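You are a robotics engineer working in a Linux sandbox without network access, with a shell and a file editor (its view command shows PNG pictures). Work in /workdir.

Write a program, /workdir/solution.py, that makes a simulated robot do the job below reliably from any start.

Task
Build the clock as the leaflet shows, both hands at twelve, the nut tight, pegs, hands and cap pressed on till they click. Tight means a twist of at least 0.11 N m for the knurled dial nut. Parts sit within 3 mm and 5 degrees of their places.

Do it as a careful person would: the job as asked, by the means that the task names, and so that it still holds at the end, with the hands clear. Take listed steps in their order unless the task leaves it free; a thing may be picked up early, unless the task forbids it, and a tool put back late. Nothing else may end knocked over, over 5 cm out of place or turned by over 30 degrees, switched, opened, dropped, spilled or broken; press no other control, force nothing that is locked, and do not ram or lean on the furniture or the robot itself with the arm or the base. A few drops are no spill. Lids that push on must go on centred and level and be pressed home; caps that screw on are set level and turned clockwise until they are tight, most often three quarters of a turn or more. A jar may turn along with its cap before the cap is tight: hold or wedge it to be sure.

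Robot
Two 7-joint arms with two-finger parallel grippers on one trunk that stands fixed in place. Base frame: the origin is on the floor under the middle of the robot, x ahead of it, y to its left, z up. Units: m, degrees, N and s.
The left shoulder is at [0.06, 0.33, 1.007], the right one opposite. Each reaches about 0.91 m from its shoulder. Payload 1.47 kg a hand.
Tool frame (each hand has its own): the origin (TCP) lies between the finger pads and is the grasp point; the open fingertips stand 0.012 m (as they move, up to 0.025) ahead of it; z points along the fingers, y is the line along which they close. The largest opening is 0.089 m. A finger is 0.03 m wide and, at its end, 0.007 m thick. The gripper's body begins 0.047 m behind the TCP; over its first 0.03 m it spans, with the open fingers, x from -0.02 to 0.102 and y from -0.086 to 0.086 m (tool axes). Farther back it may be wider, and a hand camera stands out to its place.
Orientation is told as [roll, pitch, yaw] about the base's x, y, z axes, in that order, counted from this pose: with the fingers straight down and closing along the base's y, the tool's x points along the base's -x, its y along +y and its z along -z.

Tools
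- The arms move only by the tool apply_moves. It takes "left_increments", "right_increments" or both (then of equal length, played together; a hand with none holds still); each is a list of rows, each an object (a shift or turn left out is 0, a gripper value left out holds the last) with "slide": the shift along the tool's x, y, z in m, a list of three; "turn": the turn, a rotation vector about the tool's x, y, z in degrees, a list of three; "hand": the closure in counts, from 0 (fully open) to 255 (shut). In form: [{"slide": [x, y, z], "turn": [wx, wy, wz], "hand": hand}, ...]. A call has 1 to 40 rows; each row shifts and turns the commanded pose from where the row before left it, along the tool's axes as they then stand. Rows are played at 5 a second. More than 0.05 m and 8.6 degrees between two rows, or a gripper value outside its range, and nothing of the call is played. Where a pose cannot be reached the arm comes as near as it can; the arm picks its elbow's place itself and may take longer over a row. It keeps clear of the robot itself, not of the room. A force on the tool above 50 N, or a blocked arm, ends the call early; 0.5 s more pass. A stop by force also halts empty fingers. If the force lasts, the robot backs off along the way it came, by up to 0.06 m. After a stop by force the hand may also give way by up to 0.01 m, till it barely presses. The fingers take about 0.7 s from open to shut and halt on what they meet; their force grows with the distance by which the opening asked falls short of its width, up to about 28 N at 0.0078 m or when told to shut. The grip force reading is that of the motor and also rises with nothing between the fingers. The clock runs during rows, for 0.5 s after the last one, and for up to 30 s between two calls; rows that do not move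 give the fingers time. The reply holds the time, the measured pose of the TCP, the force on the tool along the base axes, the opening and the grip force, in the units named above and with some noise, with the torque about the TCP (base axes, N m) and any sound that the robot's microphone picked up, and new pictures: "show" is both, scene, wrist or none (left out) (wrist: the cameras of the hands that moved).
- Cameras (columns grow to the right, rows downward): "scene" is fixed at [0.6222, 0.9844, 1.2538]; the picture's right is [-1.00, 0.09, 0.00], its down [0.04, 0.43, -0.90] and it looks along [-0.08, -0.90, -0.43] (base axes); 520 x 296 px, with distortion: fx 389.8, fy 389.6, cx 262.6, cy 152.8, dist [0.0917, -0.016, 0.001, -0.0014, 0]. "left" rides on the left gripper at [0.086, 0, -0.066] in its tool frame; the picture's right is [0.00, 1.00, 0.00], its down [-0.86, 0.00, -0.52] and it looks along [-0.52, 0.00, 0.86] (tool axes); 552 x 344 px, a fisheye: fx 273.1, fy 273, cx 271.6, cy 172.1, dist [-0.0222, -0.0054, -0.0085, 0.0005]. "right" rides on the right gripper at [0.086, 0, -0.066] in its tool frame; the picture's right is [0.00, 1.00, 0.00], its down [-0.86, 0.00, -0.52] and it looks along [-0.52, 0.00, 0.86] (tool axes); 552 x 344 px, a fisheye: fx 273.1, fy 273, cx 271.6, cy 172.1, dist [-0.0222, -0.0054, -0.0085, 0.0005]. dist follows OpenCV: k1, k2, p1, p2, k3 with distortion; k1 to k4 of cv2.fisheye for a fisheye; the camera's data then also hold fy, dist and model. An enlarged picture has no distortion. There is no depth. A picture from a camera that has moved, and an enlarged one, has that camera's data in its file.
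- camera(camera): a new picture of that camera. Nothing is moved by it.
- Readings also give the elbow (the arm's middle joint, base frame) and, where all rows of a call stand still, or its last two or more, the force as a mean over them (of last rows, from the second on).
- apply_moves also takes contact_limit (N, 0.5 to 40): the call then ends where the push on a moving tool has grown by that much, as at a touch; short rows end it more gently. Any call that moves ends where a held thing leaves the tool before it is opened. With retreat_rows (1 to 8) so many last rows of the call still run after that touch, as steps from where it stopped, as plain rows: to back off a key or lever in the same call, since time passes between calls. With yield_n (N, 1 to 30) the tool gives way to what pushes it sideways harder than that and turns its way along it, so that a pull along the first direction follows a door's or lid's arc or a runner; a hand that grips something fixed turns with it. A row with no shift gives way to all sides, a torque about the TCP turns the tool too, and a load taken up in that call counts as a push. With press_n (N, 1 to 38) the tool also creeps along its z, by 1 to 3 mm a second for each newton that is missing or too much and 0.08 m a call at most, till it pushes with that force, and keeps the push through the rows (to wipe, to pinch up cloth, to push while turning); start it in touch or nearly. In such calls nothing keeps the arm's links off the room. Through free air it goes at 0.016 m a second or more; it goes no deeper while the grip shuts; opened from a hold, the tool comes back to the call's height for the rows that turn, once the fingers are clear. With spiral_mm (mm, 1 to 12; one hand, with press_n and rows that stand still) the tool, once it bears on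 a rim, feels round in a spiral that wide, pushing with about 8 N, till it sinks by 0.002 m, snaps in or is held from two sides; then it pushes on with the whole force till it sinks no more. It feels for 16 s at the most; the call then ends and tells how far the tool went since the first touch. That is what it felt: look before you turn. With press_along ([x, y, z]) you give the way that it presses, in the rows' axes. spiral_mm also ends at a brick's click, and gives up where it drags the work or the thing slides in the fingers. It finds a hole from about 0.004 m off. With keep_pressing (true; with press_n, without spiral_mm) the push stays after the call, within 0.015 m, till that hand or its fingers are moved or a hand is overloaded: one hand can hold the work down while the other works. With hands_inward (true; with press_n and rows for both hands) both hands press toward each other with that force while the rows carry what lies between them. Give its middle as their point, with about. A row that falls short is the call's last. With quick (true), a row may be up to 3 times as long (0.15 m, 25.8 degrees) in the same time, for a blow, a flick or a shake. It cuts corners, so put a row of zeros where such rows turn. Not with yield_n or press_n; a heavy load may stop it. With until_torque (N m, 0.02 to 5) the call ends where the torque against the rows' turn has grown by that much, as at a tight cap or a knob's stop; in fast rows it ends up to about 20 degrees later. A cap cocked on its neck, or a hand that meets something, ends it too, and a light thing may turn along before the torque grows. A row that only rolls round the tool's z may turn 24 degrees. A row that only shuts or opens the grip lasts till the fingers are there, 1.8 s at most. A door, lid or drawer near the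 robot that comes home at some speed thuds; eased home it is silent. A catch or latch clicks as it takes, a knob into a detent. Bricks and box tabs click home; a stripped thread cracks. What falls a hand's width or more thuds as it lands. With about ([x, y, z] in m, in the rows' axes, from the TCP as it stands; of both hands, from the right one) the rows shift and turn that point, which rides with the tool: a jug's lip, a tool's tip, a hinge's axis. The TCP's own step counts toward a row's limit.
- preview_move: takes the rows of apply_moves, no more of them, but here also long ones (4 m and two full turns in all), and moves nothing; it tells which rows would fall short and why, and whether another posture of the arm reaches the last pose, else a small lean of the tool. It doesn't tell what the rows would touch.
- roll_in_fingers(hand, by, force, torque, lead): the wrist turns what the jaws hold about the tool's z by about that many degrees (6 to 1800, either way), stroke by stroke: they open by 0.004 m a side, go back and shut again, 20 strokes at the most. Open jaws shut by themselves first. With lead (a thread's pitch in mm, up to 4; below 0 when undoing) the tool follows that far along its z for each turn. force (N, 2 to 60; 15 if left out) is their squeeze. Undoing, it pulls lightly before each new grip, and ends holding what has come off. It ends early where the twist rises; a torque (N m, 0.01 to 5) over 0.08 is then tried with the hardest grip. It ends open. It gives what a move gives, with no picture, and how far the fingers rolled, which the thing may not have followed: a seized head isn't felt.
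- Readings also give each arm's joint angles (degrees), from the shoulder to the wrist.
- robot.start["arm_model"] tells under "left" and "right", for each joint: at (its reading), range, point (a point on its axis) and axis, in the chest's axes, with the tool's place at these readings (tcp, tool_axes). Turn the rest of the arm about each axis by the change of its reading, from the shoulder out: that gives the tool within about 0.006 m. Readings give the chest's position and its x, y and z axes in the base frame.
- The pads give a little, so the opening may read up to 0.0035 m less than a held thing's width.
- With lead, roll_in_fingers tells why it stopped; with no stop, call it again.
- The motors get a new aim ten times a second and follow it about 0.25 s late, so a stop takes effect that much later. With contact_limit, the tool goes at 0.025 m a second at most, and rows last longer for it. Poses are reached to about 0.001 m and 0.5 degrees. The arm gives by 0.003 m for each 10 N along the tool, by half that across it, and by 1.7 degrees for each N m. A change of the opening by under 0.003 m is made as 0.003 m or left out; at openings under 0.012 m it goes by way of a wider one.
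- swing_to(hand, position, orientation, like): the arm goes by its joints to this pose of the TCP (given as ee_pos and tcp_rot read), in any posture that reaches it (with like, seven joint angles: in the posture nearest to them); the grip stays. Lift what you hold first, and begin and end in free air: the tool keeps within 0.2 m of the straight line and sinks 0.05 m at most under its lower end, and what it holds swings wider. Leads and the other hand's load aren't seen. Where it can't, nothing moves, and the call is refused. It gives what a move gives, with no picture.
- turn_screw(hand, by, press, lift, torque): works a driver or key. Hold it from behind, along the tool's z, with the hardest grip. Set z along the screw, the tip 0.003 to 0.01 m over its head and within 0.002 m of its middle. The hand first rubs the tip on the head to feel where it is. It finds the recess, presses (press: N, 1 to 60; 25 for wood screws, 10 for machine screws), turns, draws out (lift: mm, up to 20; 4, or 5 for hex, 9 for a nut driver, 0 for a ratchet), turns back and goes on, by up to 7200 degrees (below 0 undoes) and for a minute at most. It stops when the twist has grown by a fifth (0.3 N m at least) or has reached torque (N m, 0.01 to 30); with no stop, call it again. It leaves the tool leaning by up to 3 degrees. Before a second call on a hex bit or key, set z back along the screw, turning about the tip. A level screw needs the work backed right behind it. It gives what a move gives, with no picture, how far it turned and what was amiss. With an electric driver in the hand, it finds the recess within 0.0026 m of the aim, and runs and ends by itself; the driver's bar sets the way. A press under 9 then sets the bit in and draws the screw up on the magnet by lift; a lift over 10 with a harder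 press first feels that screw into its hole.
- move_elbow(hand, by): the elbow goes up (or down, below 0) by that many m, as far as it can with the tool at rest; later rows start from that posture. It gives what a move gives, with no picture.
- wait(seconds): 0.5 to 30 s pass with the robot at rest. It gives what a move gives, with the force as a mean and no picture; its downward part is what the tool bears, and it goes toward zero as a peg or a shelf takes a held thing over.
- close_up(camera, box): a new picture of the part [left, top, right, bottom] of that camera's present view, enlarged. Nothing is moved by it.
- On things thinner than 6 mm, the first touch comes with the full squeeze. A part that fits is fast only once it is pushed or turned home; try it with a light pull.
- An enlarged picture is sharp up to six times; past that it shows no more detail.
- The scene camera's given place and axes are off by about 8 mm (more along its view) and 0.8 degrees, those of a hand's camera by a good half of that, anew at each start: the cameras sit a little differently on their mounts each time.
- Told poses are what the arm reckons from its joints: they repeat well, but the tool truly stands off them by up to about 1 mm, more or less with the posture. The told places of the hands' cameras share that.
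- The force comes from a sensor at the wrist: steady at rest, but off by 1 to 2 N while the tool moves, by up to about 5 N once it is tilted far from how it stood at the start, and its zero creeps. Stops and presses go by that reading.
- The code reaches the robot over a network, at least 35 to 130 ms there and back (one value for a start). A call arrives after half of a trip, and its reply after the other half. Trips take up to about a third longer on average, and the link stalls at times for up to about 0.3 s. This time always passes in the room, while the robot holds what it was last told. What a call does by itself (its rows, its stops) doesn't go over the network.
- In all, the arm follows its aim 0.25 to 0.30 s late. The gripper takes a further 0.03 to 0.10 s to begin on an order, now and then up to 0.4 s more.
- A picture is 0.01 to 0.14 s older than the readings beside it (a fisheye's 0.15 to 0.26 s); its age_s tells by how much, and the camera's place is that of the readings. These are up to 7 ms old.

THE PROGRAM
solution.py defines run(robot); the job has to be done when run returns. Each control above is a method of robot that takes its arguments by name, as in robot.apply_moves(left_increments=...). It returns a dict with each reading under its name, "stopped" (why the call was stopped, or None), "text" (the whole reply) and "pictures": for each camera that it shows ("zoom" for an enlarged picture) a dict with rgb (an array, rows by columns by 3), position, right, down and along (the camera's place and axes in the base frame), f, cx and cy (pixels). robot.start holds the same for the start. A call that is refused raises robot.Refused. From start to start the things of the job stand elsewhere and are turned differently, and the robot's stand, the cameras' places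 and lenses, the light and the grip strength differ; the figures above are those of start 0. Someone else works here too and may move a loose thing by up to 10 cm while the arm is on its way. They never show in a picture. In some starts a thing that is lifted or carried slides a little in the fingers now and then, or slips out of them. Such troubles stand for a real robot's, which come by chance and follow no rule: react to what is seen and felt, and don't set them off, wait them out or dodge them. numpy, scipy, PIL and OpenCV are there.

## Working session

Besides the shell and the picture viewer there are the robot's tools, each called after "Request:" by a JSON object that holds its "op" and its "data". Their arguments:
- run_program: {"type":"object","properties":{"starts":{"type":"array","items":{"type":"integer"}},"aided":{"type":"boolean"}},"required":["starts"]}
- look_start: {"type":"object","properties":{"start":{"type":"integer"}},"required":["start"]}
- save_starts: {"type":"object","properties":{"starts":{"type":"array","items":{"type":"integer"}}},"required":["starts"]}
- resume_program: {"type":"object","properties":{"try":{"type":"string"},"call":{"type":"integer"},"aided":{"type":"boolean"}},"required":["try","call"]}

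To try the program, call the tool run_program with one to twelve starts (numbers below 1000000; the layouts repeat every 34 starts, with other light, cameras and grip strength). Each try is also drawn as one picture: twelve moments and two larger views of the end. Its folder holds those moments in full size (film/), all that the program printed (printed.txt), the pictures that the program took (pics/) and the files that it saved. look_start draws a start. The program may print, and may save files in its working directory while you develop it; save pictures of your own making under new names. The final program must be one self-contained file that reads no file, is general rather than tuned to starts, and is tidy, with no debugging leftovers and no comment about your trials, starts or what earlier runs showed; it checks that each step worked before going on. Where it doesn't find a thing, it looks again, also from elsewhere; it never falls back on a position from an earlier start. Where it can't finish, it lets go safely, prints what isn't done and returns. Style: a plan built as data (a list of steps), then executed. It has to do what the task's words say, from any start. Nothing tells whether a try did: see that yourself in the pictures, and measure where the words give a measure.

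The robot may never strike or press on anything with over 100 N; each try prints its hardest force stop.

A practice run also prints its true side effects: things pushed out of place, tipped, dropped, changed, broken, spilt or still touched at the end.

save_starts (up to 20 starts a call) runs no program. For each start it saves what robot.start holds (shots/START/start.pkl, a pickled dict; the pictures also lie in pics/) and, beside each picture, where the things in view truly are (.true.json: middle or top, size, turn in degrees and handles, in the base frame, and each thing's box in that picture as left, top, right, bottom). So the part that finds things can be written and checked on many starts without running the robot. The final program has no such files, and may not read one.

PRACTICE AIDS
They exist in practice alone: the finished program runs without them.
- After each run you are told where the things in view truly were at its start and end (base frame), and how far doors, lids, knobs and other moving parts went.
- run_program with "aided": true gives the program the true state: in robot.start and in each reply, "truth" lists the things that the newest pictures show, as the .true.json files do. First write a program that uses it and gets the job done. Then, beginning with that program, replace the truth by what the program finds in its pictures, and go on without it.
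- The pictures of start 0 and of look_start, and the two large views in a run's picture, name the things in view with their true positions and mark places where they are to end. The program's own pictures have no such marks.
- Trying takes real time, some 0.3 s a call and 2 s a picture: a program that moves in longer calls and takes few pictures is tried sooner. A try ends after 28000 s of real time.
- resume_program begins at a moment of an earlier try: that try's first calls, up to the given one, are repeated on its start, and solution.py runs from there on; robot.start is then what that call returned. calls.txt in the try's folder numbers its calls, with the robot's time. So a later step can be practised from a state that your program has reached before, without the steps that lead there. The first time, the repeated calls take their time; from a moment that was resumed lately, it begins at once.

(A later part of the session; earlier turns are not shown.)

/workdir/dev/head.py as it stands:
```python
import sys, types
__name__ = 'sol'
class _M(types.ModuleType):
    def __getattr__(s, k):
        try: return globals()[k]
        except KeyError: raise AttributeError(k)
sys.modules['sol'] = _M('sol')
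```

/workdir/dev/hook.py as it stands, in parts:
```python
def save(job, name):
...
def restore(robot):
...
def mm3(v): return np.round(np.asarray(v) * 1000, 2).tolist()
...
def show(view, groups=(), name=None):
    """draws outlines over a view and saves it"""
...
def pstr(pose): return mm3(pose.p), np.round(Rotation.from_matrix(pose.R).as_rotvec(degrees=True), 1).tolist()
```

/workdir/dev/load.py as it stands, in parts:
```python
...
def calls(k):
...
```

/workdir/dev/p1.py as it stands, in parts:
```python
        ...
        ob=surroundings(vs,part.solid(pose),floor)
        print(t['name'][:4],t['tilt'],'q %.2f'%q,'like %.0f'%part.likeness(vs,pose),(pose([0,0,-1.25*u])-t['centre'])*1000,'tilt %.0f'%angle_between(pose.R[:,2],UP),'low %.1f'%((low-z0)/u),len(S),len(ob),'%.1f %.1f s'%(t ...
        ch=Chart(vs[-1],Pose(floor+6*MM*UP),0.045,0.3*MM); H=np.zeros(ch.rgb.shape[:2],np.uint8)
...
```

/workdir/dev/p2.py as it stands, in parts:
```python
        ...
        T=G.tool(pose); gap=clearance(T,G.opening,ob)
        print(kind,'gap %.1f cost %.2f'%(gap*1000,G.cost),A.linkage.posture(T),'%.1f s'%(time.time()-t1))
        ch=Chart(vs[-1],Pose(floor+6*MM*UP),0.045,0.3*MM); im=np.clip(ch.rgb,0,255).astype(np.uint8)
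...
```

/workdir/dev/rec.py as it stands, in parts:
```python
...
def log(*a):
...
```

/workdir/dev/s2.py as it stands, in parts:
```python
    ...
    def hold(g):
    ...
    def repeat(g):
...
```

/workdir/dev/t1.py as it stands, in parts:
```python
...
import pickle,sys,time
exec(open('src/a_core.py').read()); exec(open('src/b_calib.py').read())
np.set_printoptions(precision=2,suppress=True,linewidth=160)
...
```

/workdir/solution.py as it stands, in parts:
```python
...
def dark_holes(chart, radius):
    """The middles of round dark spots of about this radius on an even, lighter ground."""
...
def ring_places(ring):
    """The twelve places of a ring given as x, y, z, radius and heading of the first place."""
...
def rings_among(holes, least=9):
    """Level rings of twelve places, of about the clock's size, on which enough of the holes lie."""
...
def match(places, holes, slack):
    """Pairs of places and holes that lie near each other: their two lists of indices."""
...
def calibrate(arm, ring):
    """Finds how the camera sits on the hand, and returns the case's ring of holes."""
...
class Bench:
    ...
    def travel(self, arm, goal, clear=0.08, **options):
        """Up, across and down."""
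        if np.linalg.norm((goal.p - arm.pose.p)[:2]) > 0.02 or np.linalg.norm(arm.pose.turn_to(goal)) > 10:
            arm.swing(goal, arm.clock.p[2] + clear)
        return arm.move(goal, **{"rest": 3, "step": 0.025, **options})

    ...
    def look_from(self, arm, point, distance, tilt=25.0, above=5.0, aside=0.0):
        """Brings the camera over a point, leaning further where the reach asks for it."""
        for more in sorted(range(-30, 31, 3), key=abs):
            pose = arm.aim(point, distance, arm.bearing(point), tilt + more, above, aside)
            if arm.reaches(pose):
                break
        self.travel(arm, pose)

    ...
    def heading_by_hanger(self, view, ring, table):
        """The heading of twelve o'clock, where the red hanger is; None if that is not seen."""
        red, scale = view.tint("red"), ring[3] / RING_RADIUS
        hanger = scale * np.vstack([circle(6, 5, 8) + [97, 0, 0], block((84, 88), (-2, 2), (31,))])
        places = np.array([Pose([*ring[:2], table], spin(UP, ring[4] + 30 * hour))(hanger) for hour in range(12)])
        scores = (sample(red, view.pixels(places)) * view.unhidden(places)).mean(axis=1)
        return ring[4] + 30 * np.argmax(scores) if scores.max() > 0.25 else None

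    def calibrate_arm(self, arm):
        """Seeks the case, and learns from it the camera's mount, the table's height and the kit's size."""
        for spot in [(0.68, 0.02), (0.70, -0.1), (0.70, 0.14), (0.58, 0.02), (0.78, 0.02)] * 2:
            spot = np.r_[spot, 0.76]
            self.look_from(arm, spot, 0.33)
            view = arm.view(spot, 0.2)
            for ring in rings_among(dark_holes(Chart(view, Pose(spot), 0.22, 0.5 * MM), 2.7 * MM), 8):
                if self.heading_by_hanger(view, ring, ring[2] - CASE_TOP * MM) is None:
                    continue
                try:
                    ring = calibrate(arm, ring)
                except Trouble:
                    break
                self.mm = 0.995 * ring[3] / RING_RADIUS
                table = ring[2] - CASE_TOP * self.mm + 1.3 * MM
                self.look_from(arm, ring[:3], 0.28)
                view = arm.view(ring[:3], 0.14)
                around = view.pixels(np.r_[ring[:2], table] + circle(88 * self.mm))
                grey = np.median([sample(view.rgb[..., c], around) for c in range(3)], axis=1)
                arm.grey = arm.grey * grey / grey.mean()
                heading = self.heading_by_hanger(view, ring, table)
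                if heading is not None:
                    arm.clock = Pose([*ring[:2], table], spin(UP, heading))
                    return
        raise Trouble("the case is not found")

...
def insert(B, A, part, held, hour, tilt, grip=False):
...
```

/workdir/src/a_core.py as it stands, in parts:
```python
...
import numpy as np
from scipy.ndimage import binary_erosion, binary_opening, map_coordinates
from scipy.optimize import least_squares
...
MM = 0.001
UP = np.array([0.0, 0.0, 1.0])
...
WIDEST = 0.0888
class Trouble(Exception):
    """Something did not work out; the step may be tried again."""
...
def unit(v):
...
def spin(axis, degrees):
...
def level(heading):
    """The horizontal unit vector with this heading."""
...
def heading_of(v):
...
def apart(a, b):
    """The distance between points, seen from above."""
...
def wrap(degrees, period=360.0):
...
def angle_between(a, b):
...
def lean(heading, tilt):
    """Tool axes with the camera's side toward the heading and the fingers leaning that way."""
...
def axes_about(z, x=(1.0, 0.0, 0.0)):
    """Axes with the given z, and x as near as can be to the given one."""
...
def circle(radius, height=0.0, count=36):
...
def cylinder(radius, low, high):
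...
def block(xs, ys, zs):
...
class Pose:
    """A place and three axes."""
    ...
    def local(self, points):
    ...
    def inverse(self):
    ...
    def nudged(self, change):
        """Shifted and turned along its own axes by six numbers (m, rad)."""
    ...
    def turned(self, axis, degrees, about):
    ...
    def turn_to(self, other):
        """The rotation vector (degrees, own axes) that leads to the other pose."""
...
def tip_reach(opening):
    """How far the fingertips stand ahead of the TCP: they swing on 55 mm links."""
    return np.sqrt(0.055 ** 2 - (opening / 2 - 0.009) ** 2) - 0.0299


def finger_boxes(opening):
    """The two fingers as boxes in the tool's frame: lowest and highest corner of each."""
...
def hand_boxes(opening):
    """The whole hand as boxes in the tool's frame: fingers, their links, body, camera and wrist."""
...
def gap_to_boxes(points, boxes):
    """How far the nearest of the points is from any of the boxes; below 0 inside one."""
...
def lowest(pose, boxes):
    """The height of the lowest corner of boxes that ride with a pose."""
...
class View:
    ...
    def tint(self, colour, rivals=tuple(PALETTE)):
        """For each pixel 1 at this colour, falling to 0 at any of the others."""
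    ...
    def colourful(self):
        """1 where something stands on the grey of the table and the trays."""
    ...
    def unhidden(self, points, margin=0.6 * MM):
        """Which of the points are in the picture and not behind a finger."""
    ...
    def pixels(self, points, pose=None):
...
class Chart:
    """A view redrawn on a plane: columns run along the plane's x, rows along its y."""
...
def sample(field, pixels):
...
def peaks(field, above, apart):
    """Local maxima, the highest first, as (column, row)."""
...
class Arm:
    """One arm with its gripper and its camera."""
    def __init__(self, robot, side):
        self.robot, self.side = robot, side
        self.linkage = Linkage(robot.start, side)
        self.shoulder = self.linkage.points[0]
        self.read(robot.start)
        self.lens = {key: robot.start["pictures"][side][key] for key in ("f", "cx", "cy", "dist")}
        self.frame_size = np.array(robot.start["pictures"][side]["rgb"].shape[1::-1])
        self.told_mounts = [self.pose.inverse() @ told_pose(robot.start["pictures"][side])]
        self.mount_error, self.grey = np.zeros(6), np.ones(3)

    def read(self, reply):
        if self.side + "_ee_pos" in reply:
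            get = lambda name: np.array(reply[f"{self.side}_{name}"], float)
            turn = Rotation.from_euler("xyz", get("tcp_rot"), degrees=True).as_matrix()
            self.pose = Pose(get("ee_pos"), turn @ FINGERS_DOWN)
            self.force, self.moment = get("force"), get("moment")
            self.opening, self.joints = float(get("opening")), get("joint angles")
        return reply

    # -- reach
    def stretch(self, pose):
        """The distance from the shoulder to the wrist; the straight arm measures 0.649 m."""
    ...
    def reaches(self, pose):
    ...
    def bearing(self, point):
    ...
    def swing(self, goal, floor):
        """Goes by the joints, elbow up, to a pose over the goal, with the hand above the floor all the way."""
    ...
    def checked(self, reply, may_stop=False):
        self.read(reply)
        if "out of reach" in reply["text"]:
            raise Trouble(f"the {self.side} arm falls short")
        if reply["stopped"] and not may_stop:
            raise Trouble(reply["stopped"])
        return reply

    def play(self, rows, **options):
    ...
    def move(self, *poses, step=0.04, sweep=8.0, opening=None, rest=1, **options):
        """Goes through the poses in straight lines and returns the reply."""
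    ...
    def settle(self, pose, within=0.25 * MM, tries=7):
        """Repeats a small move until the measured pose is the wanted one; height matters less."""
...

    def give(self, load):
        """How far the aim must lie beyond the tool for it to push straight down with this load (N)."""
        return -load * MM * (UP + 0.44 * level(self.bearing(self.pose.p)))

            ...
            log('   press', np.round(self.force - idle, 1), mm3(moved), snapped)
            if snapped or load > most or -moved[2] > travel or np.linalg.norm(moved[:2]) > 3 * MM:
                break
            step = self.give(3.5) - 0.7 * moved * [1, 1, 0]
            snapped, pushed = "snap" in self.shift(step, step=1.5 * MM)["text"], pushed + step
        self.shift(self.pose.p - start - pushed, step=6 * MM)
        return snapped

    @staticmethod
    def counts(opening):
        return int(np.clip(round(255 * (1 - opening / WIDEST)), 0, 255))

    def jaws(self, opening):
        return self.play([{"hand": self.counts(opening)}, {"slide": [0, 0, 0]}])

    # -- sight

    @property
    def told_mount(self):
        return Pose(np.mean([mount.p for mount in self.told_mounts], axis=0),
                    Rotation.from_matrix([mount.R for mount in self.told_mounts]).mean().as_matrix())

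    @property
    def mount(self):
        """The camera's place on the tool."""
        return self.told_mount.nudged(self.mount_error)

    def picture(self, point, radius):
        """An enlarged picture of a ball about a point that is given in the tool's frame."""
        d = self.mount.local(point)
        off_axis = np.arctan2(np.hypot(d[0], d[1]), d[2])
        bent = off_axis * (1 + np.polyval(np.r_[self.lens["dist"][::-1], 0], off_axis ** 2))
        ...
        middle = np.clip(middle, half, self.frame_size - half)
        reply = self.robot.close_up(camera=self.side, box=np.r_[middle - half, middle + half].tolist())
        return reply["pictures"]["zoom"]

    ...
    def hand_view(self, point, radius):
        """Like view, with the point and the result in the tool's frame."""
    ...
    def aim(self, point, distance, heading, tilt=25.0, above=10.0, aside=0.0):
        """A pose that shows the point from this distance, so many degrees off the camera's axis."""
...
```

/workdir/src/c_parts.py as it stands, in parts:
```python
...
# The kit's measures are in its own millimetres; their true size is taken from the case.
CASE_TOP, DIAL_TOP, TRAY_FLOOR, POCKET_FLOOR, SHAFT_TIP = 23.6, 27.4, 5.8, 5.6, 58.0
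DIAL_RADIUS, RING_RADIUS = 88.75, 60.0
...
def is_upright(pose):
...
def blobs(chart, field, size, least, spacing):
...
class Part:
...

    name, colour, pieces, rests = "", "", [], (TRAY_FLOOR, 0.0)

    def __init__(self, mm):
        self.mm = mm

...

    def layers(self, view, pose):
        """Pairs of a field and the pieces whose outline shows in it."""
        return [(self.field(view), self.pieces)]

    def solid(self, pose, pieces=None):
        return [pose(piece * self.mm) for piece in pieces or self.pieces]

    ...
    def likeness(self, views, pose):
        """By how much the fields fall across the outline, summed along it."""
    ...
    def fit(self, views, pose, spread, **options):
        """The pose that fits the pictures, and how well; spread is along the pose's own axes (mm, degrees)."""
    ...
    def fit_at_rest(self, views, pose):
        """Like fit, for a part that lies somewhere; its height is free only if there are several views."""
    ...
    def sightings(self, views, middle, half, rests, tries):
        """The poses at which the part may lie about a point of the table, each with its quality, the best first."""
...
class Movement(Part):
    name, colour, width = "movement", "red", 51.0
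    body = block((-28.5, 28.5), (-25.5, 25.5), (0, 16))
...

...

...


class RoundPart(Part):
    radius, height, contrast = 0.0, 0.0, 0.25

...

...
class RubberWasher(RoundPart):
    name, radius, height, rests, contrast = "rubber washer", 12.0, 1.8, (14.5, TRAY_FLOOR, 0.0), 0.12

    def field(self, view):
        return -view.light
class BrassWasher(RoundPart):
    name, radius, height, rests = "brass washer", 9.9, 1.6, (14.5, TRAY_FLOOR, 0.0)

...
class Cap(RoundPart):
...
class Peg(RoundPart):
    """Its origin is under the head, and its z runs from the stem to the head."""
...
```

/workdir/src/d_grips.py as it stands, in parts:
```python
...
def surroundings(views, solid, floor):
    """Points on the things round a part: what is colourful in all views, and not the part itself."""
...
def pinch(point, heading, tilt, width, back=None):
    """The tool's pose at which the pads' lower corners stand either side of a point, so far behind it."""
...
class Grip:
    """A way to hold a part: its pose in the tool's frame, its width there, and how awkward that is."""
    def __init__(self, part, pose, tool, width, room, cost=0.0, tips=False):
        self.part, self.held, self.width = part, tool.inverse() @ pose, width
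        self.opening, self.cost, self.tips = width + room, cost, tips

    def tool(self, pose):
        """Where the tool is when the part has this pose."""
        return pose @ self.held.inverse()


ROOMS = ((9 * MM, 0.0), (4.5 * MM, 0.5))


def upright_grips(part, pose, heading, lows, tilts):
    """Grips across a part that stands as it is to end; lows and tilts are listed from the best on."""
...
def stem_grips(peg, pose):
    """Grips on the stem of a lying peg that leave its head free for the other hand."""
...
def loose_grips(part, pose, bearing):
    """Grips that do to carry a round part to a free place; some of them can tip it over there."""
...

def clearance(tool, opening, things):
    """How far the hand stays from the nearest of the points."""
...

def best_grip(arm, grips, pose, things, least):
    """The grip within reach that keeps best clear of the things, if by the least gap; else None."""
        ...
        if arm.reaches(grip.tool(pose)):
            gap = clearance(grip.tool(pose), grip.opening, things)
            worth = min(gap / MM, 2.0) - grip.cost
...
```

View /workdir/v/a.png

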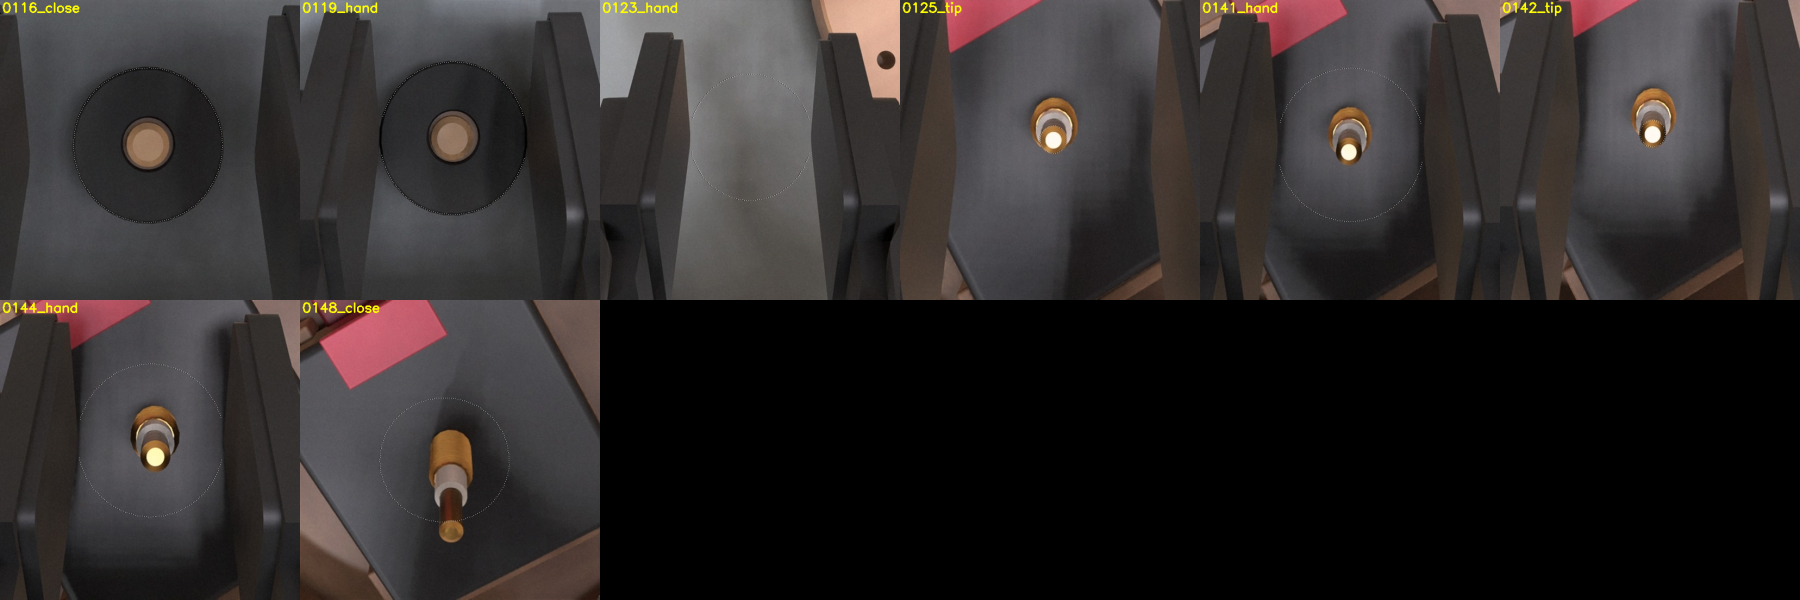

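```bash
cd /workdir && python - <<'E'
s=open('src/a_core.py').read()
s=s.replace('''        self.read(robot.start)
        self.lens''','''        self.grip, self.clicked = None, False
        self.read(robot.start)
        self.lens''')
s=s.replace('''            self.opening, self.joints = float(get("opening")), get("joint angles")
''','''            self.opening, self.joints = float(get("opening")), get("joint angles")
        self.clicked |= "snap" in reply["text"] or "click" in reply["text"]
''')
s=s.replace('''        if reply["stopped"] and not may_stop:
            raise Trouble(reply["stopped"])''','''        if reply["stopped"] and not (may_stop and "asked" in reply["stopped"]):
            raise Trouble(reply["stopped"])''')
old=s[s.index('    def give(self'):s.index('    @staticmethod\n    def counts')]
s=s.replace(old,'''    def lower(self, goal, limit=2.5, step=1.5 * MM):
        """Goes down to the goal or to a touch; returns how far above the goal it ended."""
        self.move(goal, step=step, contact_limit=limit)
        return self.pose.p[2] - goal.p[2]

    def rise(self, height):
        self.move(self.pose + min(height, 0.015) * UP, self.pose + height * UP, step=0.01)

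    def give(self, load):
        """How far the aim must lie beyond the tool for it to push straight down with this load (N)."""
        return -load * MM * (UP + 0.44 * level(self.bearing(self.pose.p)))

    def press(self, most, travel, point):
        """Pushes down in steps until a click, keeping a point of the tool from wandering; returns its way down."""
        start, spot, idle, pushed = self.pose.p, self.pose(point), self.force, np.zeros(3)
        for _ in range(24):
            load, moved = self.force - idle, self.pose(point) - spot
            log('   press', np.round(load, 1), mm3(moved), self.clicked)
            if self.clicked or load[2] > most or -moved[2] > travel or np.linalg.norm(moved[:2]) > 3 * MM:
                break
            step = self.give(3.0) + (0.3 * load * MM - 0.6 * moved) * [1, 1, 0]
            self.shift(step, step=1.5 * MM)
            pushed += step
        self.shift(self.pose.p - start - pushed, step=6 * MM)
        return -moved[2]

''')
s=s.replace('''        reply = self.robot.close_up(camera=self.side, box=np.r_[middle - half, middle + half].tolist())
        return reply["pictures"]["zoom"]''','''        reply = self.robot.close_up(camera=self.side, box=np.r_[middle - half, middle + half].tolist())
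        return reply["pictures"]["zoom"]''')
open('src/a_core.py','w').write(s)

s=open('src/c_parts.py').read()
s=s.replace('CASE_TOP, DIAL_TOP, TRAY_FLOOR, POCKET_FLOOR, SHAFT_TIP = 23.6, 27.4, 5.8, 5.6, 58.0','CASE_TOP, DIAL_TOP, TRAY_FLOOR, POCKET_FLOOR, MOVEMENT_TOP, SHAFT_TIP = 23.6, 27.4, 5.8, 5.8, 21.8, 58.5')
s=s.replace('''    name, colour, pieces, rests = "", "", [], (TRAY_FLOOR, 0.0)
''','''    name, colour, pieces = "", "", []
    rests = (TRAY_FLOOR, 0.0)      # heights at which it may lie
    side, keyed, soft = "right", False, False
''')
s=s.replace('''    def solid(self, pose, pieces=None):''','''    @property
    def extent(self):
        """The radius of a ball about its origin that holds it, with some room."""
        return np.linalg.norm(np.vstack(self.pieces), axis=1).max() * self.mm + 0.01

    def must_tip(self, pose):
        return not is_upright(pose)

    def solid(self, pose, pieces=None):''')
s=s.replace('name, colour, width = "movement", "red", 51.0','name, colour, width, side, keyed = "movement", "red", 51.0, "left", True')
s=s.replace('''class RoundPart(Part):''','''class Sleeve(Part):
    """The movement's white sleeve, seen against the dial's sun or against brass."""

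    pieces = [cylinder(2.7, 37, 45), cylinder(1.6, 45, SHAFT_TIP)]

    def field(self, view):
        return view.tint("grey", ("yellow",))


class Dial(Part):
    name, side, thickness = "dial", "left", 3.8
    rests, pieces = (38.6,), [cylinder(DIAL_RADIUS, 0, thickness)]
    holes = ring_places(np.array([0, 0, thickness, RING_RADIUS, 0]))

    def fit_holes(self, view, pose, spread=(20, 20, 20, 5, 5, 10)):
        """Its pose from its twelve holes, starting from a guess."""
        holes, spread, x = self.holes * self.mm, np.array(spread) * np.repeat([MM, np.pi / 180], 3), np.zeros(6)
        for slack in (0.014, 0.003):
            face = pose.nudged(x) @ Pose(self.thickness * self.mm * UP)
            seen = dark_holes(Chart(view, face, 0.1, 0.3 * MM), 2.9 * self.mm)
            hours, found = match(pose.nudged(x)(holes), seen, slack)
            if len(hours) < 6:
                raise Trouble("the dial is not where it should be")
            misses = lambda x: (view.pixels(pose.nudged(x)(holes[hours])) - view.pixels(seen[found])).ravel()
            x = least_squares(lambda x: np.r_[misses(x), x / spread], x, x_scale=spread, loss="soft_l1").x
        return pose.nudged(x)

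    def guesses(self, view, floor, half):
        holes = dark_holes(Chart(view, Pose(floor + self.thickness * self.mm * UP), half, 0.5 * MM), 2.9 * self.mm)
        found = []
        for ring in rings_among(holes, 8):
            headings = ring[4] + np.arange(0, 360, 30)
            notches = ring[:3] + ring[3] / RING_RADIUS * np.array([np.outer((84, 86), level(h)) for h in headings])
            if view.unhidden(notches).mean() > 0.7:
                light = np.where(view.unhidden(notches), sample(view.light, view.pixels(notches)), 9).mean(axis=1)
                middle = view.pose.p + (ring[:3] - view.pose.p) * RING_RADIUS * self.mm / ring[3]
                found.append(Pose(middle - self.thickness * self.mm * UP, spin(UP, headings[np.argmin(light)])))
        return found


class RoundPart(Part):''')
s=s.replace('''(14.5, TRAY_FLOOR, 0.0), 0.12
''','''(14.5, TRAY_FLOOR, 0.0), 0.12
    side, soft = "left", True
''')
s=s.replace('name, radius, height, rests = "brass washer", 9.9, 1.6, (14.5, TRAY_FLOOR, 0.0)','name, radius, height, rests, side = "brass washer", 9.9, 1.6, (14.5, TRAY_FLOOR, 0.0), "left"')
s=s.replace('''    def layers(self, view, pose):
        return [(self.field(view), self.pieces[:1]''','''    def must_tip(self, pose):
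        return abs(pose.R[2, 2]) > 0.7

    def layers(self, view, pose):
        return [(self.field(view), self.pieces[:1]''')
open('src/c_parts.py','w').write(s)

s=open('src/d_grips.py').read()
s=s.replace('''        return pose @ self.held.inverse()
''','''        return pose @ self.held.inverse()

    def upright(self, point, heading):
        """Where the tool is when it leans toward the heading and the part stands upright at the point."""
        R = lean(heading, np.degrees(np.arctan2(self.held.R[0, 2], -self.held.R[2, 2])))
        return Pose(point - R @ self.held.p, R)
''')
s=s.replace('''        self.opening, self.cost, self.tips = width + room, cost, tips
''','''        self.opening, self.cost, self.tips, self.source = width + room, cost, tips, pose
''')
old=s[s.index('def clearance('):s.index('def best_grip')]
s=s.replace(old,'''def clearance(tool, grip, things):
    """How far the hand stays from the nearest of the points while it closes for a grip."""
    boxes = np.vstack([hand_boxes(grip.opening), finger_boxes(grip.width + 2 * MM)])
    low = np.array([lowest(tool, box[None]) for box in boxes]) < things[:, 2].max(initial=0) + 5 * MM
    return gap_to_boxes(tool.local(things), boxes[low])


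''').replace('clearance(grip.tool(pose), grip.opening, things)','clearance(grip.tool(pose), grip, things)')
open('src/d_grips.py','w').write(s)
E
cat > src/e_bench.py <<'E'


# ---------------------------------------------------------------- the work place

# Offsets at which to feel for a hole, the nearest first, in units of their spacing.
FEELERS = [np.zeros(3)] + [ring * level(60 * (k + 0.5) / ring) for ring in (1, 2) for k in range(6 * ring)]


class Bench:
    """What is known of the table and the clock, and the ways of handling things on them.

    Each arm keeps its own idea of the clock's pose, as the arms' errors differ; its origin is on the table.
    """

    def __init__(self, robot):
        self.left, self.right = self.arms = Arm(robot, "left"), Arm(robot, "right")
        self.left.clock = self.right.clock = Pose([0.68, 0.0, 0.74])
        self.mm, self.middle = MM, None
        self.face, self.pegs = CASE_TOP, {}
        self.landmark = None           # the part by which the shaft is told, and its height
        self.laid = {}                 # where a part was last put down or missed
        self.seen = {"left": [], "right": []}

    def other(self, arm):
        return self.right if arm is self.left else self.left

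    def on_table(self, arm, point, height=0.0):
        return np.r_[point[:2], arm.clock.p[2] + height * self.mm]

    def on_clock(self, arm, height):
        return arm.clock + height * self.mm * UP

    def hole(self, arm, hour):
        return arm.clock(self.mm * (RING_RADIUS * level(-30 * hour) + DIAL_TOP * UP))

    # -- getting about

    def travel(self, arm, goal, **options):
        """Up, across and down."""
        if apart(goal.p, arm.pose.p) > 0.02 or np.linalg.norm(arm.pose.turn_to(goal)) > 10:
            arm.swing(goal, arm.clock.p[2] + 0.095)
        return arm.move(goal, **{"rest": 3, "step": 0.025, **options})

    def park(self, arm):
        rest = Pose([0.46, np.copysign(0.48, arm.shoulder[1]), arm.shoulder[2]], lean(0, 25))
        if np.linalg.norm(arm.pose.p - rest.p) > 0.02:
            self.travel(arm, rest, rest=1)

    def use(self, arm):
        """Makes room for an arm."""
        self.park(self.other(arm))
        return arm

    def arm_for(self, point):
        beside = point[1] - self.right.clock.p[1]
        if abs(beside) > 0.09:
            return self.use(self.left if beside > 0 else self.right)
        return self.use(min(self.arms, key=lambda arm: apart(arm.shoulder, point)))

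    def look_from(self, arm, point, distance, tilt=20.0, above=12.0, aside=0.0, turn=0.0):
        """Brings the camera over a point, leaning further where the reach asks for it."""
        for more in sorted(range(-30, 40, 3), key=abs):
            pose = arm.aim(point, distance, arm.bearing(point) + turn, tilt + more, above, aside)
            if arm.reaches(pose) and lowest(pose, hand_boxes(arm.opening)) > arm.clock.p[2] + 0.075:
                return self.travel(arm, pose)
        raise Trouble("a place cannot be looked at")

    # -- the clock

    def heading_by_hanger(self, view, ring, table):
        """The heading of twelve o'clock, where the red hanger is; None if that is not seen."""
        hanger = ring[3] / RING_RADIUS * np.vstack([circle(6, 5, 8) + [97, 0, 0], block((84, 88), (-2, 2), (31,))])
        places = np.array([Pose([*ring[:2], table], spin(UP, ring[4] + 30 * hour))(hanger) for hour in range(12)])
        scores = (sample(view.tint("red"), view.pixels(places)) * view.unhidden(places)).mean(axis=1)
        return ring[4] + 30 * np.argmax(scores) if scores.max() > 0.25 else None

    def calibrate_arm(self, arm):
        """Seeks the case, and learns from it the camera's mount, the table's height and the kit's size."""
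        self.use(arm)
        for shift in [(0, 0), (0, -0.12), (0, 0.12), (-0.1, 0), (0.1, 0)]:
            spot = self.other(arm).clock.p + [*shift, 0.02]
            self.look_from(arm, spot, 0.33, 25, 5)
            view = arm.view(spot, 0.2)
            for ring in rings_among(dark_holes(Chart(view, Pose(spot), 0.22, 0.5 * MM), 2.7 * MM), 8):
                if self.heading_by_hanger(view, ring, ring[2] - CASE_TOP * MM) is None:
                    continue
                ring = calibrate(arm, ring)
                self.mm = 0.995 * ring[3] / RING_RADIUS
                table = ring[2] - CASE_TOP * self.mm + 1.2 * MM
                self.look_from(arm, ring[:3], 0.28)
                view = arm.view(ring[:3], 0.14)
                around = view.pixels(np.r_[ring[:2], table] + circle(88 * self.mm))
                grey = np.median([sample(view.rgb[..., c], around) for c in range(3)], axis=1)
                arm.grey = arm.grey * grey / grey.mean()
                heading = self.heading_by_hanger(view, ring, table)
                if heading is not None:
                    arm.clock = Pose([*ring[:2], table], spin(UP, heading))
                    self.middle = arm.clock.p
                    log('calibrated', arm.side, pstr(arm.clock), self.mm)
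                    return arm.jaws(0.03)
        raise Trouble("the case is not found")

    def see_clock(self, arm, view):
        """Finds the clock in a view by its holes and pegs; tells whether that worked."""
        face = self.on_clock(arm, self.face).p
        marks = [dark_holes(Chart(view, Pose(face), 0.22, 0.5 * MM), 2.75 * self.mm)]
        for colour in set(self.pegs.values()):
            heads = Chart(view, Pose(face + Peg.height / 2 * self.mm * UP), 0.22, 0.5 * MM)
            marks.append(blobs(heads, view.tint(colour), 4 * MM, 0.3, 0.01)[:16] - heads.plane.p + face)
        before = heading_of(arm.clock.R[:, 0])
        for ring in sorted(rings_among(np.vstack(marks), 7), key=lambda ring: apart(ring[:3], face)):
            heading = self.heading_by_hanger(view, ring, arm.clock.p[2])
            if heading is None and apart(ring[:3], face) < 0.01:
                heading = before + wrap(ring[4] - before, 30)
            if heading is not None and abs(ring[3] / self.mm / RING_RADIUS - 1) < 0.03:
                shift = self.on_table(arm, ring) - arm.clock.p
                log('clock', arm.side, mm3(shift), round(wrap(heading), 2))
                for each in self.arms:
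                    each.clock = Pose(each.clock.p + shift, spin(UP, heading))
                return True
        return False

    def sight_clock(self, arm):
        """Looks at the clock, and round about if it has been moved; returns the view."""
        self.use(arm)
        for shift in [(0, 0), (0, 0.08), (0, -0.08), (-0.08, 0), (0.06, 0)]:
            spot = self.on_clock(arm, self.face).p + [*shift, 0]
            self.look_from(arm, spot, 0.27)
            view = arm.view(spot, 0.16 if any(shift) else 0.125)
            show(view, [], 'clock')
            if self.see_clock(arm, view):
                return view
        raise Trouble("the clock is not found")

    def clock_points(self, arm):
        """Points on the clock as it stands, for the hand to keep clear of."""
        radius = DIAL_RADIUS if self.face == DIAL_TOP else 71.2
        rings = [circle(r, self.face - 1, int(2 * r)) for r in np.arange(radius, 48, -6)]
        posts = [block((0, 83, 90), (-3, 3), range(6, 32, 5)), block((0,), (0,), range(32, 60, 4))]
        return arm.clock(self.mm * np.vstack(rings + posts))

    def find_shaft(self, arm):
        """The foot of the shaft, by a close look from where the arm is."""
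        part, height = self.landmark
        view = arm.view(self.on_clock(arm, 45).p, 0.025)
        pose, quality = part.fit([view], self.on_clock(arm, height), (2, 2, 0, 0, 0, 2))
        log('shaft', mm3(pose.p - self.on_clock(arm, height).p), round(quality, 2))
        show(view, [part.solid(pose)], 'shaft')
        if quality < 0.4:
            raise Trouble("the shaft is not where it was")
        return self.on_table(arm, pose.p)

    # -- finding parts

    def is_built_in(self, arm, point):
        """Whether what is seen at a point is the hanger or something that is fitted already."""
        places = [arm.clock(np.array([97, 0, 0]) * self.mm), arm.clock.p]
        return any(apart(point, place) < 0.012 for place in places + [self.hole(arm, hour) for hour in self.pegs])

    def rests_at(self, arm, part, point):
        if self.face == DIAL_TOP and apart(point, arm.clock.p) < DIAL_RADIUS * self.mm:
            return (DIAL_TOP,)
        if apart(point, arm.clock.p) < 71.2 * self.mm:
            return CASE_TOP, POCKET_FLOOR
        return part.rests

    def overview(self, spot):
        arm = self.arm_for(spot)
        self.look_from(arm, self.on_table(arm, spot), 0.31, 16, 15)
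        return arm, arm.view(self.on_table(arm, spot), 0.15)

    def spot(self, arm, view, part, middle):
        """The places in an overview at which the part seems to lie."""
        rests = {*part.rests, *self.rests_at(arm, part, arm.clock.p)}
        found = []
        for pose, quality in part.sightings([view], self.on_table(arm, middle), 0.14, rests, 1,
                                            lambda pose, rest: rest in self.rests_at(arm, part, pose.p)):
            log('  spot', part.name, mm3(pose.p), round(quality, 2), round(part.likeness([view], pose), 1))
            if quality > 0.45 and not self.is_built_in(arm, pose.p):
                found.append(pose.p)
        self.seen[arm.side] += found
        return found

    def candidates(self, part):
        """Places to look for a part: where it was left, its side of the table, then all the rest."""
        side = self.seen[part.side] or [self.middle + [-0.05, 0.3 if part.side == "left" else -0.3, 0]]
        first = self.laid.pop(part.name, None)
        if first is not None:
            yield first
        spots = self.middle + block((-0.11, 0.07), np.arange(-0.54, 0.55, 0.18), (0,))
        spots = spots[np.argsort(apart(spots, np.median(side, axis=0) if first is None else first))]
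        for middle in [*spots, *(spots[:8] + [-0.05, 0.08, 0])]:
            try:
                arm, view = self.overview(middle)
            except Trouble:
                continue
            show(view, [], 'over')
            yield from self.spot(arm, view, part, middle)[:3]

    def inspect(self, arm, part, spot):
        """Looks at a place from three sides; returns the part's pose there and the things round it, or None."""
        rests, views = self.rests_at(arm, part, spot), []
        middle = self.on_table(arm, spot, rests[0] + 6)
        for tilt, aside in ((38, 30), (38, -30), (16, 0)):
            self.look_from(arm, middle, 0.22, tilt, 15, aside)
            views.append(arm.view(middle, 0.045 + part.extent))
        for pose, quality in part.sightings(views, self.on_table(arm, spot), 0.025, rests, 3)[:1]:
            log('inspect', part.name, pstr(pose), 'tilt %.0f' % angle_between(pose.R[:, 2], UP), round(quality, 2), round(part.likeness(views, pose), 1))
            show(views[-1], [part.solid(pose)], 'inspect')
            if quality > 0.5 and not self.is_built_in(arm, pose.p):
                solid = part.solid(pose)
                things = surroundings(views, solid, np.r_[pose.p[:2], np.vstack(solid)[:, 2].min()])
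                blade = np.linspace(pose.p + 0.012 * pose.R[:, 0], pose.p + 0.03 * pose.R[:, 0], 8)
                return pose, np.vstack([things, self.clock_points(arm), blade[:8 * isinstance(part, Hand)] + 2 * MM * UP])
        return None

    def find(self, part):
        for spot in self.candidates(part):
            arm = self.arm_for(spot)
            found = self.inspect(arm, part, spot) if apart(spot, arm.shoulder) < 0.88 else None
            if found:
                return (arm, *found)
        raise Trouble(f"no {part.name} is found")

    # -- handling parts

    def check_hold(self, arm):
        if arm.opening < max(0.5 * arm.grip.width, arm.grip.width - 6 * MM):
            raise Trouble(f"the {arm.grip.part.name} is not in the fingers")

    def pick(self, arm, grip):
        part, pose = grip.part, grip.source
        self.laid[part.name] = pose.p
        self.travel(arm, grip.tool(pose) + 0.035 * UP, opening=grip.opening)
        view = arm.view(pose.p, part.extent)
        closer, quality = part.fit_at_rest([view], pose)
        log('close', mm3(closer.p - pose.p), round(quality, 2), 'w %.1f' % (grip.width * 1000), 'cost %.2f' % grip.cost, pstr(grip.held))
        show(view, [part.solid(closer)], 'close')
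        if quality < 0.3 or apart(closer.p, pose.p) > 3.5 * MM:
            raise Trouble(f"the {part.name} has moved")
        tool = grip.tool(closer if quality > 0.55 else pose)
        arm.settle(tool + 0.018 * UP, 0.4 * MM, 3)
        if arm.lower(tool, 3, 3 * MM) > (3.5 if part.height < 2 else 2.0) * MM:
            raise Trouble(f"something is in the way of the {part.name}")
        arm.jaws(grip.width - 1.2 * MM if part.soft else 0)
        log('picked', mm3(arm.pose.p - tool.p), 'w %.1f' % (arm.opening * 1000), arm.force)
        grip.held.p += arm.pose.local(tool.p) * [1, 0, 1]
        arm.grip = grip
        arm.move(arm.pose + 0.018 * UP, step=5 * MM, rest=0)
        self.check_hold(arm)

    def look_in_hand(self, arm, spread):
        """Corrects the held part's pose in the fingers by a picture."""
        self.check_hold(arm)
        part, held = arm.grip.part, arm.grip.held
        view = arm.hand_view(held.p, part.extent)
        seen, quality = part.fit([view], held, spread)
        log('in hand', mm3(seen.p - held.p), np.round(held.turn_to(seen), 1), round(quality, 2))
        show(view, [part.solid(seen)], 'hand')
        if quality > 0.5:
            arm.grip.held = seen
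        return quality

    def free_places(self, arm):
        """The roomiest places among those where parts have lain, and points on the things about them."""
        middle = self.on_table(arm, np.median(self.seen[arm.side], axis=0), TRAY_FLOOR)
        self.look_from(arm, middle, 0.3, 16, 15)
        view = arm.view(middle, 0.15)
        points = middle + np.stack(np.meshgrid(*[np.arange(-0.13, 0.131, 0.002)] * 2, 0), axis=-1)[:, :, 0]
        taken = (sample(view.colourful(), view.pixels(points)) > 0.5) & view.unhidden(points)
        taken = binary_opening(taken) | (apart(points, arm.clock.p) < 0.115)
        room = distance_transform_edt(~taken & view.unhidden(points)) * 0.002
        inner = (apart(points, middle) < 0.09) & (points[..., 0] > middle[0] - 0.04)
        worth = (np.minimum(room, 0.04) - 0.05 * apart(points, middle)) * inner
        edges = points[taken & ~binary_erosion(taken)]
        return ([points[int(row), int(column)] for column, row in peaks(worth, 0.01, 8)[:8]],
                np.vstack([edges + height * MM * UP for height in (2, 9, 16)]))

    def lay_down(self, arm, tip=0.0):
        """Puts what the arm holds on a free place, tipped by so many degrees."""
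        grip, part = arm.grip, arm.grip.part
        tool = grip.tool(grip.source)
        tilt = np.degrees(np.arctan2(tool.R[2, 0], -tool.R[2, 2])) + tip
        places, things = self.free_places(self.use(arm))
        options = []
        for place in places:
            for turn in range(-90, 91, 15):
                pose = Pose(place, lean(arm.bearing(place) + turn, tilt) @ grip.held.R)
                lying = isinstance(part, Peg) and abs(pose.R[2, 2]) < 0.7
                pose = pose + 0.011 * lying * level(heading_of(pose.R[:, 2]))
                pose = pose + (place[2] - np.vstack(part.solid(pose))[:, 2].min()) * UP
                grips = [grip] + stem_grips(part, pose)[:lying]
                if all(arm.reaches(each.tool(pose) + [0.008, 0, -0.008]) for each in grips):
                    gap = min(clearance(each.tool(pose), each, things) for each in grips)
                    askew = angle_between(pose.R[:, 0], arm.clock.R[:, 0]) / 10 if part.keyed else abs(turn) / 60
                    options.append((min(gap / MM, 12) - askew, pose))
        if not options:
            raise Trouble(f"there is no free place for the {part.name}")
        worth, pose = max(options, key=lambda option: option[0])
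        self.travel(arm, grip.tool(pose) + 0.03 * UP, rest=1)
        height = arm.lower(grip.tool(pose) + -0.009 * UP, step=2.5 * MM)
        log('laid', mm3(pose.p), 'worth %.1f' % worth, 'height %.1f' % (height * 1000 - 9))
        self.laid[part.name] = pose.p
        self.release(arm)

    def release(self, arm, room=7 * MM):
        arm.jaws(min(arm.opening + room, WIDEST))
        arm.grip = None
        arm.rise(0.045)

    def relocate(self, arm, part, pose, things):
        """Carries a part to a free place, and tips it there if it lies on a wrong face."""
        grips = loose_grips(part, pose, arm.bearing(pose.p))
        tipping = best_grip(arm, [grip for grip in grips if grip.tips and part.must_tip(pose)], pose, things, 0)
        grip = tipping or best_grip(arm, grips, pose, things, -2 * MM)
        if grip is None:
            raise Trouble(f"the {part.name} cannot be gripped")
        log('relocate', 'tips' if tipping else '', 'gap %.1f' % (1000 * clearance(grip.tool(pose), grip, things)))
        self.pick(arm, grip)
        self.lay_down(arm, 60 if tipping else 0)

    def take(self, part, ready_grips):
        """Picks a part up by one of the grips that ready_grips(arm, pose) lists; returns the arm."""
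        for arm in self.arms:
            if arm.grip and arm.grip.ready:
                return self.use(arm)
            if arm.grip:
                self.lay_down(arm)
        for _ in range(5):
            arm, pose, things = self.find(part)
            grip = best_grip(arm, ready_grips(arm, pose), pose, things, 0.5 * MM)
            if grip:
                grip.ready = True
                self.pick(arm, grip)
                return arm
            self.relocate(arm, part, pose, things)
        raise Trouble(f"the {part.name} does not come to lie so that it can be taken")

    def hand_over(self, giver, tilt):
        """The other hand takes, by its head and leaning so much, the peg that the giver holds by its stem."""
        taker, peg = self.other(giver), giver.grip.part
        sign, width = np.sign(taker.shoulder[1]), peg.width * self.mm
        offer = spin([0, 1, 0], -30) @ lean(90 * sign, 45 + tilt / 2)

        def taking(pose):
            axes = Pose(pose.p, axes_about(pose.R[:, 2], -offer[:, 2]))
            return Grip(peg, axes, axes @ pinch(2 * MM * UP, 0, tilt, width), width, 11 * MM)

        over_tray = self.on_table(giver, np.median(self.seen[giver.side], axis=0), 100)
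        for place in np.linspace(over_tray, [0.52, 0.0, over_tray[2]], 12):
            tool = Pose(place - offer @ giver.grip.held.p, offer)
            grip = taking(tool @ giver.grip.held)
            if giver.reaches(tool) and taker.stretch(grip.tool(grip.source)) < 0.58:
                break
        self.travel(giver, tool + -0.05 * offer[:, 2])
        if self.look_in_hand(giver, (0.3, 2, 2, 3, 2, 0)) < 0.3:
            giver.grip.ready = False
            raise Trouble(f"the {peg.name} sits badly in the fingers")
        grip = taking(tool @ giver.grip.held + (taker.clock.p - giver.clock.p))
        axis = grip.source.R[:, 2]
        self.travel(taker, grip.tool(grip.source) + (0.05 * axis + [0, 0.05 * sign, 0]), opening=grip.opening, rest=1)
        giver.move(tool, step=0.02)
        pose = giver.pose @ giver.grip.held + (taker.clock.p - giver.clock.p)
        taker.move(taking(pose).tool(taking(pose).source) + 0.018 * axis, step=0.015, rest=3)
        view = taker.view(pose.p, 0.025)
        seen, quality = peg.fit([view], pose, (2, 2, 0.5, 1, 1, 0))
        log('meet', mm3(pose.p), mm3(pose.local(seen.p)), round(quality, 2), 'tilt', tilt, giver.joints, taker.joints)
        show(view, [peg.solid(seen)], 'meet')
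        grip = taking(seen if quality > 0.5 else pose)
        taker.move(grip.tool(grip.source), step=4 * MM, contact_limit=4)
        self.check_hold(giver)
        taker.jaws(0)
        log('taken', mm3(taker.pose.p - grip.tool(grip.source).p), 'w %.1f' % (taker.opening * 1000), taker.force)
        grip.held.p += taker.pose.local(grip.tool(grip.source).p) * [1, 0, 1]
        taker.grip, grip.ready, grip.source = grip, True, Pose()
        self.check_hold(taker)
        giver.jaws(0.014)
        giver.grip = None
        giver.move(giver.pose + -0.02 * axis, giver.pose + -(0.02 * axis + 0.08 * offer[:, 2]), step=0.015)
        return self.use(taker)

    def feel_in(self, arm, goal, start, through, spacing):
        """Lowers a held part from start toward the goal, trying round about until it gets under through."""
        for offset in FEELERS:
            target = goal + spacing * offset
            arm.settle(target + start * UP, 0.3 * MM, 4)
            height = arm.lower(target)
            if height > through and apart(arm.pose.p, target.p) > 0.6 * MM:
                height = arm.lower(Pose([*arm.pose.p[:2], goal.p[2]], goal.R), 3.5)
            log('feel', mm3(spacing * offset), mm3(arm.pose.p - target.p), 'through %.1f' % (through * 1000))
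            if height < through:
                return height
            self.check_hold(arm)
            start = height + 2 * MM
        arm.grip.ready = False
        raise Trouble(f"the {arm.grip.part.name} does not go into place")

    def push_home(self, arm, top, opening, travel):
        """Presses on a part with the fingertips until it clicks; top is where its top's middle is when home."""
        for tilt in range(10, 60, 3):
            goal = pinch(top, arm.bearing(top), tilt, opening, back=0.5 * MM)
            if arm.reaches(goal + -0.025 * UP):
                break
        self.travel(arm, goal + (travel + 0.02) * UP, opening=opening)
        arm.settle(goal + (travel + 2 * MM) * UP, 0.4 * MM, 3)
        height = arm.lower(goal + -3 * MM * UP) - 3 * MM
        log('fingertips', 'tilt', tilt, 'height %.1f' % (height * 1000))
        height -= arm.press(38, height + 3 * MM, goal.local(top))
        arm.rise(0.04)
        return height

    def recover(self):
        """After a trouble: lifts the hands clear, and notes what they no longer hold."""
        for arm in self.arms:
            if arm.grip:
                try:
                    self.check_hold(arm)
                except Trouble:
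                    self.laid[arm.grip.part.name], arm.grip = arm.pose.p, None
        if apart(self.left.pose.p, self.right.pose.p) < 0.2:
            for arm in self.arms:
                arm.shift(-0.06 * arm.pose.R[:, 2], step=0.015)
        for arm in self.arms:
            arm.rise(max(0.0, arm.clock.p[2] + 0.095 - lowest(arm.pose, hand_boxes(arm.opening))))
E
cat > src/f_steps.py <<'E'


# ---------------------------------------------------------------- the steps

class Step:
    """One step of the leaflet: a part is put in its place, seen to sit there, and made fast."""

    kind, seat = None, 0.0         # the kind of part, and the height of its underside in the clock
    lows, tilts = (1.2, 3.0, 4.5), (32, 42, 22, 52)

    def __init__(self, bench):
        self.bench, self.arm = bench, bench.right
        self.part = self.kind and self.kind(bench.mm)

    def place(self):
        raise NotImplementedError

    def fasten(self):
        pass

    def home(self, arm):
        """The part's pose in the finished clock."""
        return self.bench.on_clock(arm, self.seat)

    def goal(self, arm, grip, home):
        return grip.tool(home) if self.part.keyed else grip.upright(home.p, arm.bearing(home.p))

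    def can_place(self, arm, grip):
        goal = self.goal(arm, grip, self.home(arm))
        return arm.reaches(goal + [0.004, 0, -0.01]) and arm.reaches(goal + [0.004, 0, 0.07])

    def grips(self, arm, pose):
        """The grips with which this arm can take the part from its pose into the clock."""
        if not is_upright(pose):
            return []
        heading = heading_of(pose.R[:, 0]) if self.part.keyed else arm.bearing(pose.p)
        return [grip for grip in upright_grips(self.part, pose, heading, self.lows, self.tilts)
                if self.can_place(arm, grip)]

    def take(self):
        self.arm = self.bench.take(self.part, self.grips)
        return self.arm

    def measure(self):
        """Looks at the clock; returns the part's pose against its home, or None if it is not about there."""
        view, home = self.bench.sight_clock(self.arm), self.home(self.arm)
        view = self.arm.view(home.p, self.part.extent + 0.01)
        pose, quality = self.part.fit([view], home, (1, 1, 3, 0, 0, 4))
        log('sits', pstr(home.inverse() @ pose), round(quality, 2), round(self.part.likeness([view], pose), 1))
        show(view, [self.part.solid(pose)], 'sits')
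        return home.inverse() @ pose if quality > 0.4 else None

    def sits(self):
        off = self.measure()
        return off is not None and np.linalg.norm(off.p[:2]) < 2.5 * MM


class FindCase(Step):
    """The case stays where it stands; it serves to calibrate the cameras."""

    def place(self):
        for arm in (self.bench.left, self.bench.right):
            self.bench.calibrate_arm(arm)

    def sits(self):
        return np.linalg.norm(self.bench.left.clock.p - self.bench.right.clock.p) < 4 * MM


class ClearRoundCase(Step):
    """Small parts that lie where the dial will overhang are moved to a free place."""

    def strays(self):
        bench = self.bench
        arm, view = bench.overview(bench.right.clock.p + [0, -0.1, 0])
        return [(part, spot) for part in (Peg(bench.mm, "teal"), Peg(bench.mm, "orange"), Cap(bench.mm))
                for spot in bench.spot(arm, view, part, bench.right.clock.p + [0, -0.1, 0])
                if 72 < apart(spot, arm.clock.p) / bench.mm < DIAL_RADIUS + 24]

    def place(self):
        bench, self.moved = self.bench, self.strays()
        if self.moved:
            tray = bench.middle + [-0.05, -0.28, 0]
            bench.spot(*bench.overview(tray), Peg(bench.mm, "teal"), tray)
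        for part, spot in self.moved:
            found = bench.inspect(bench.right, part, spot)
            if found:
                bench.relocate(bench.right, part, *found)

    def sits(self):
        return not (self.moved and self.strays())


class FitMovement(Step):
    kind, seat = Movement, POCKET_FLOOR

    def grips(self, arm, pose):
        width = self.part.width * self.part.mm
        grips = [Grip(self.part, pose, pinch(pose.p + 7.5 * MM * UP, heading_of(pose.R[:, 0]), tilt, width, 7.5 * MM),
                      width, 12 * MM, tilt / 100) for tilt in (28, 34, 40)]
        return [grip for grip in grips if self.can_place(arm, grip)]

    def place(self):
        bench, arm = self.bench, self.take()
        bench.sight_clock(arm)
        bench.travel(arm, arm.grip.tool(self.home(arm)) + 0.035 * UP)
        bench.look_in_hand(arm, (2, 2, 0.3, 0.3, 1, 1))
        goal = arm.grip.tool(self.home(arm))
        if arm.lower(goal + 0.015 * UP, 4, 4 * MM) > 2 * MM:
            raise Trouble("the case is not where it was")
        bench.feel_in(arm, goal + -2 * MM * UP, 0.016, 4.5 * MM, 1.2 * MM)
        bench.release(arm)
        bench.landmark = self.part, self.seat


class Threaded(Step):
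    """A part that goes over the shaft."""

    rest, slack = 0.0, 0.0         # how far above its seat it is let down to, and how much higher it may stick

    def over_shaft(self):
        """Brings the part over the shaft's tip; returns the tool's pose with the part at home."""
        bench, arm = self.bench, self.take()
        above = (SHAFT_TIP + 8 - self.seat) * bench.mm * UP
        goal = self.goal(arm, arm.grip, self.home(arm))
        bench.travel(arm, goal + (above + 0.03 * np.cross(goal.R[:, 1], UP) + 0.011 * self.part.keyed * goal.R[:, 1]))
        home = self.home(arm) + (bench.find_shaft(arm) - arm.clock.p)
        self.look_in_hand(arm)
        goal = self.goal(arm, arm.grip, home)
        arm.move(goal + above, step=0.015)
        return goal

    def look_in_hand(self, arm):
        self.bench.look_in_hand(arm, (2, 2, 0.3, 0.5, 2, 3))

    def thread(self):
        goal, mm = self.over_shaft(), self.bench.mm
        start = (SHAFT_TIP + 2.5 - self.seat - self.rest) * mm
        return self.bench.feel_in(self.arm, goal + self.rest * mm * UP, start, self.slack * mm, 0.8 * MM)

    def place(self):
        self.thread()
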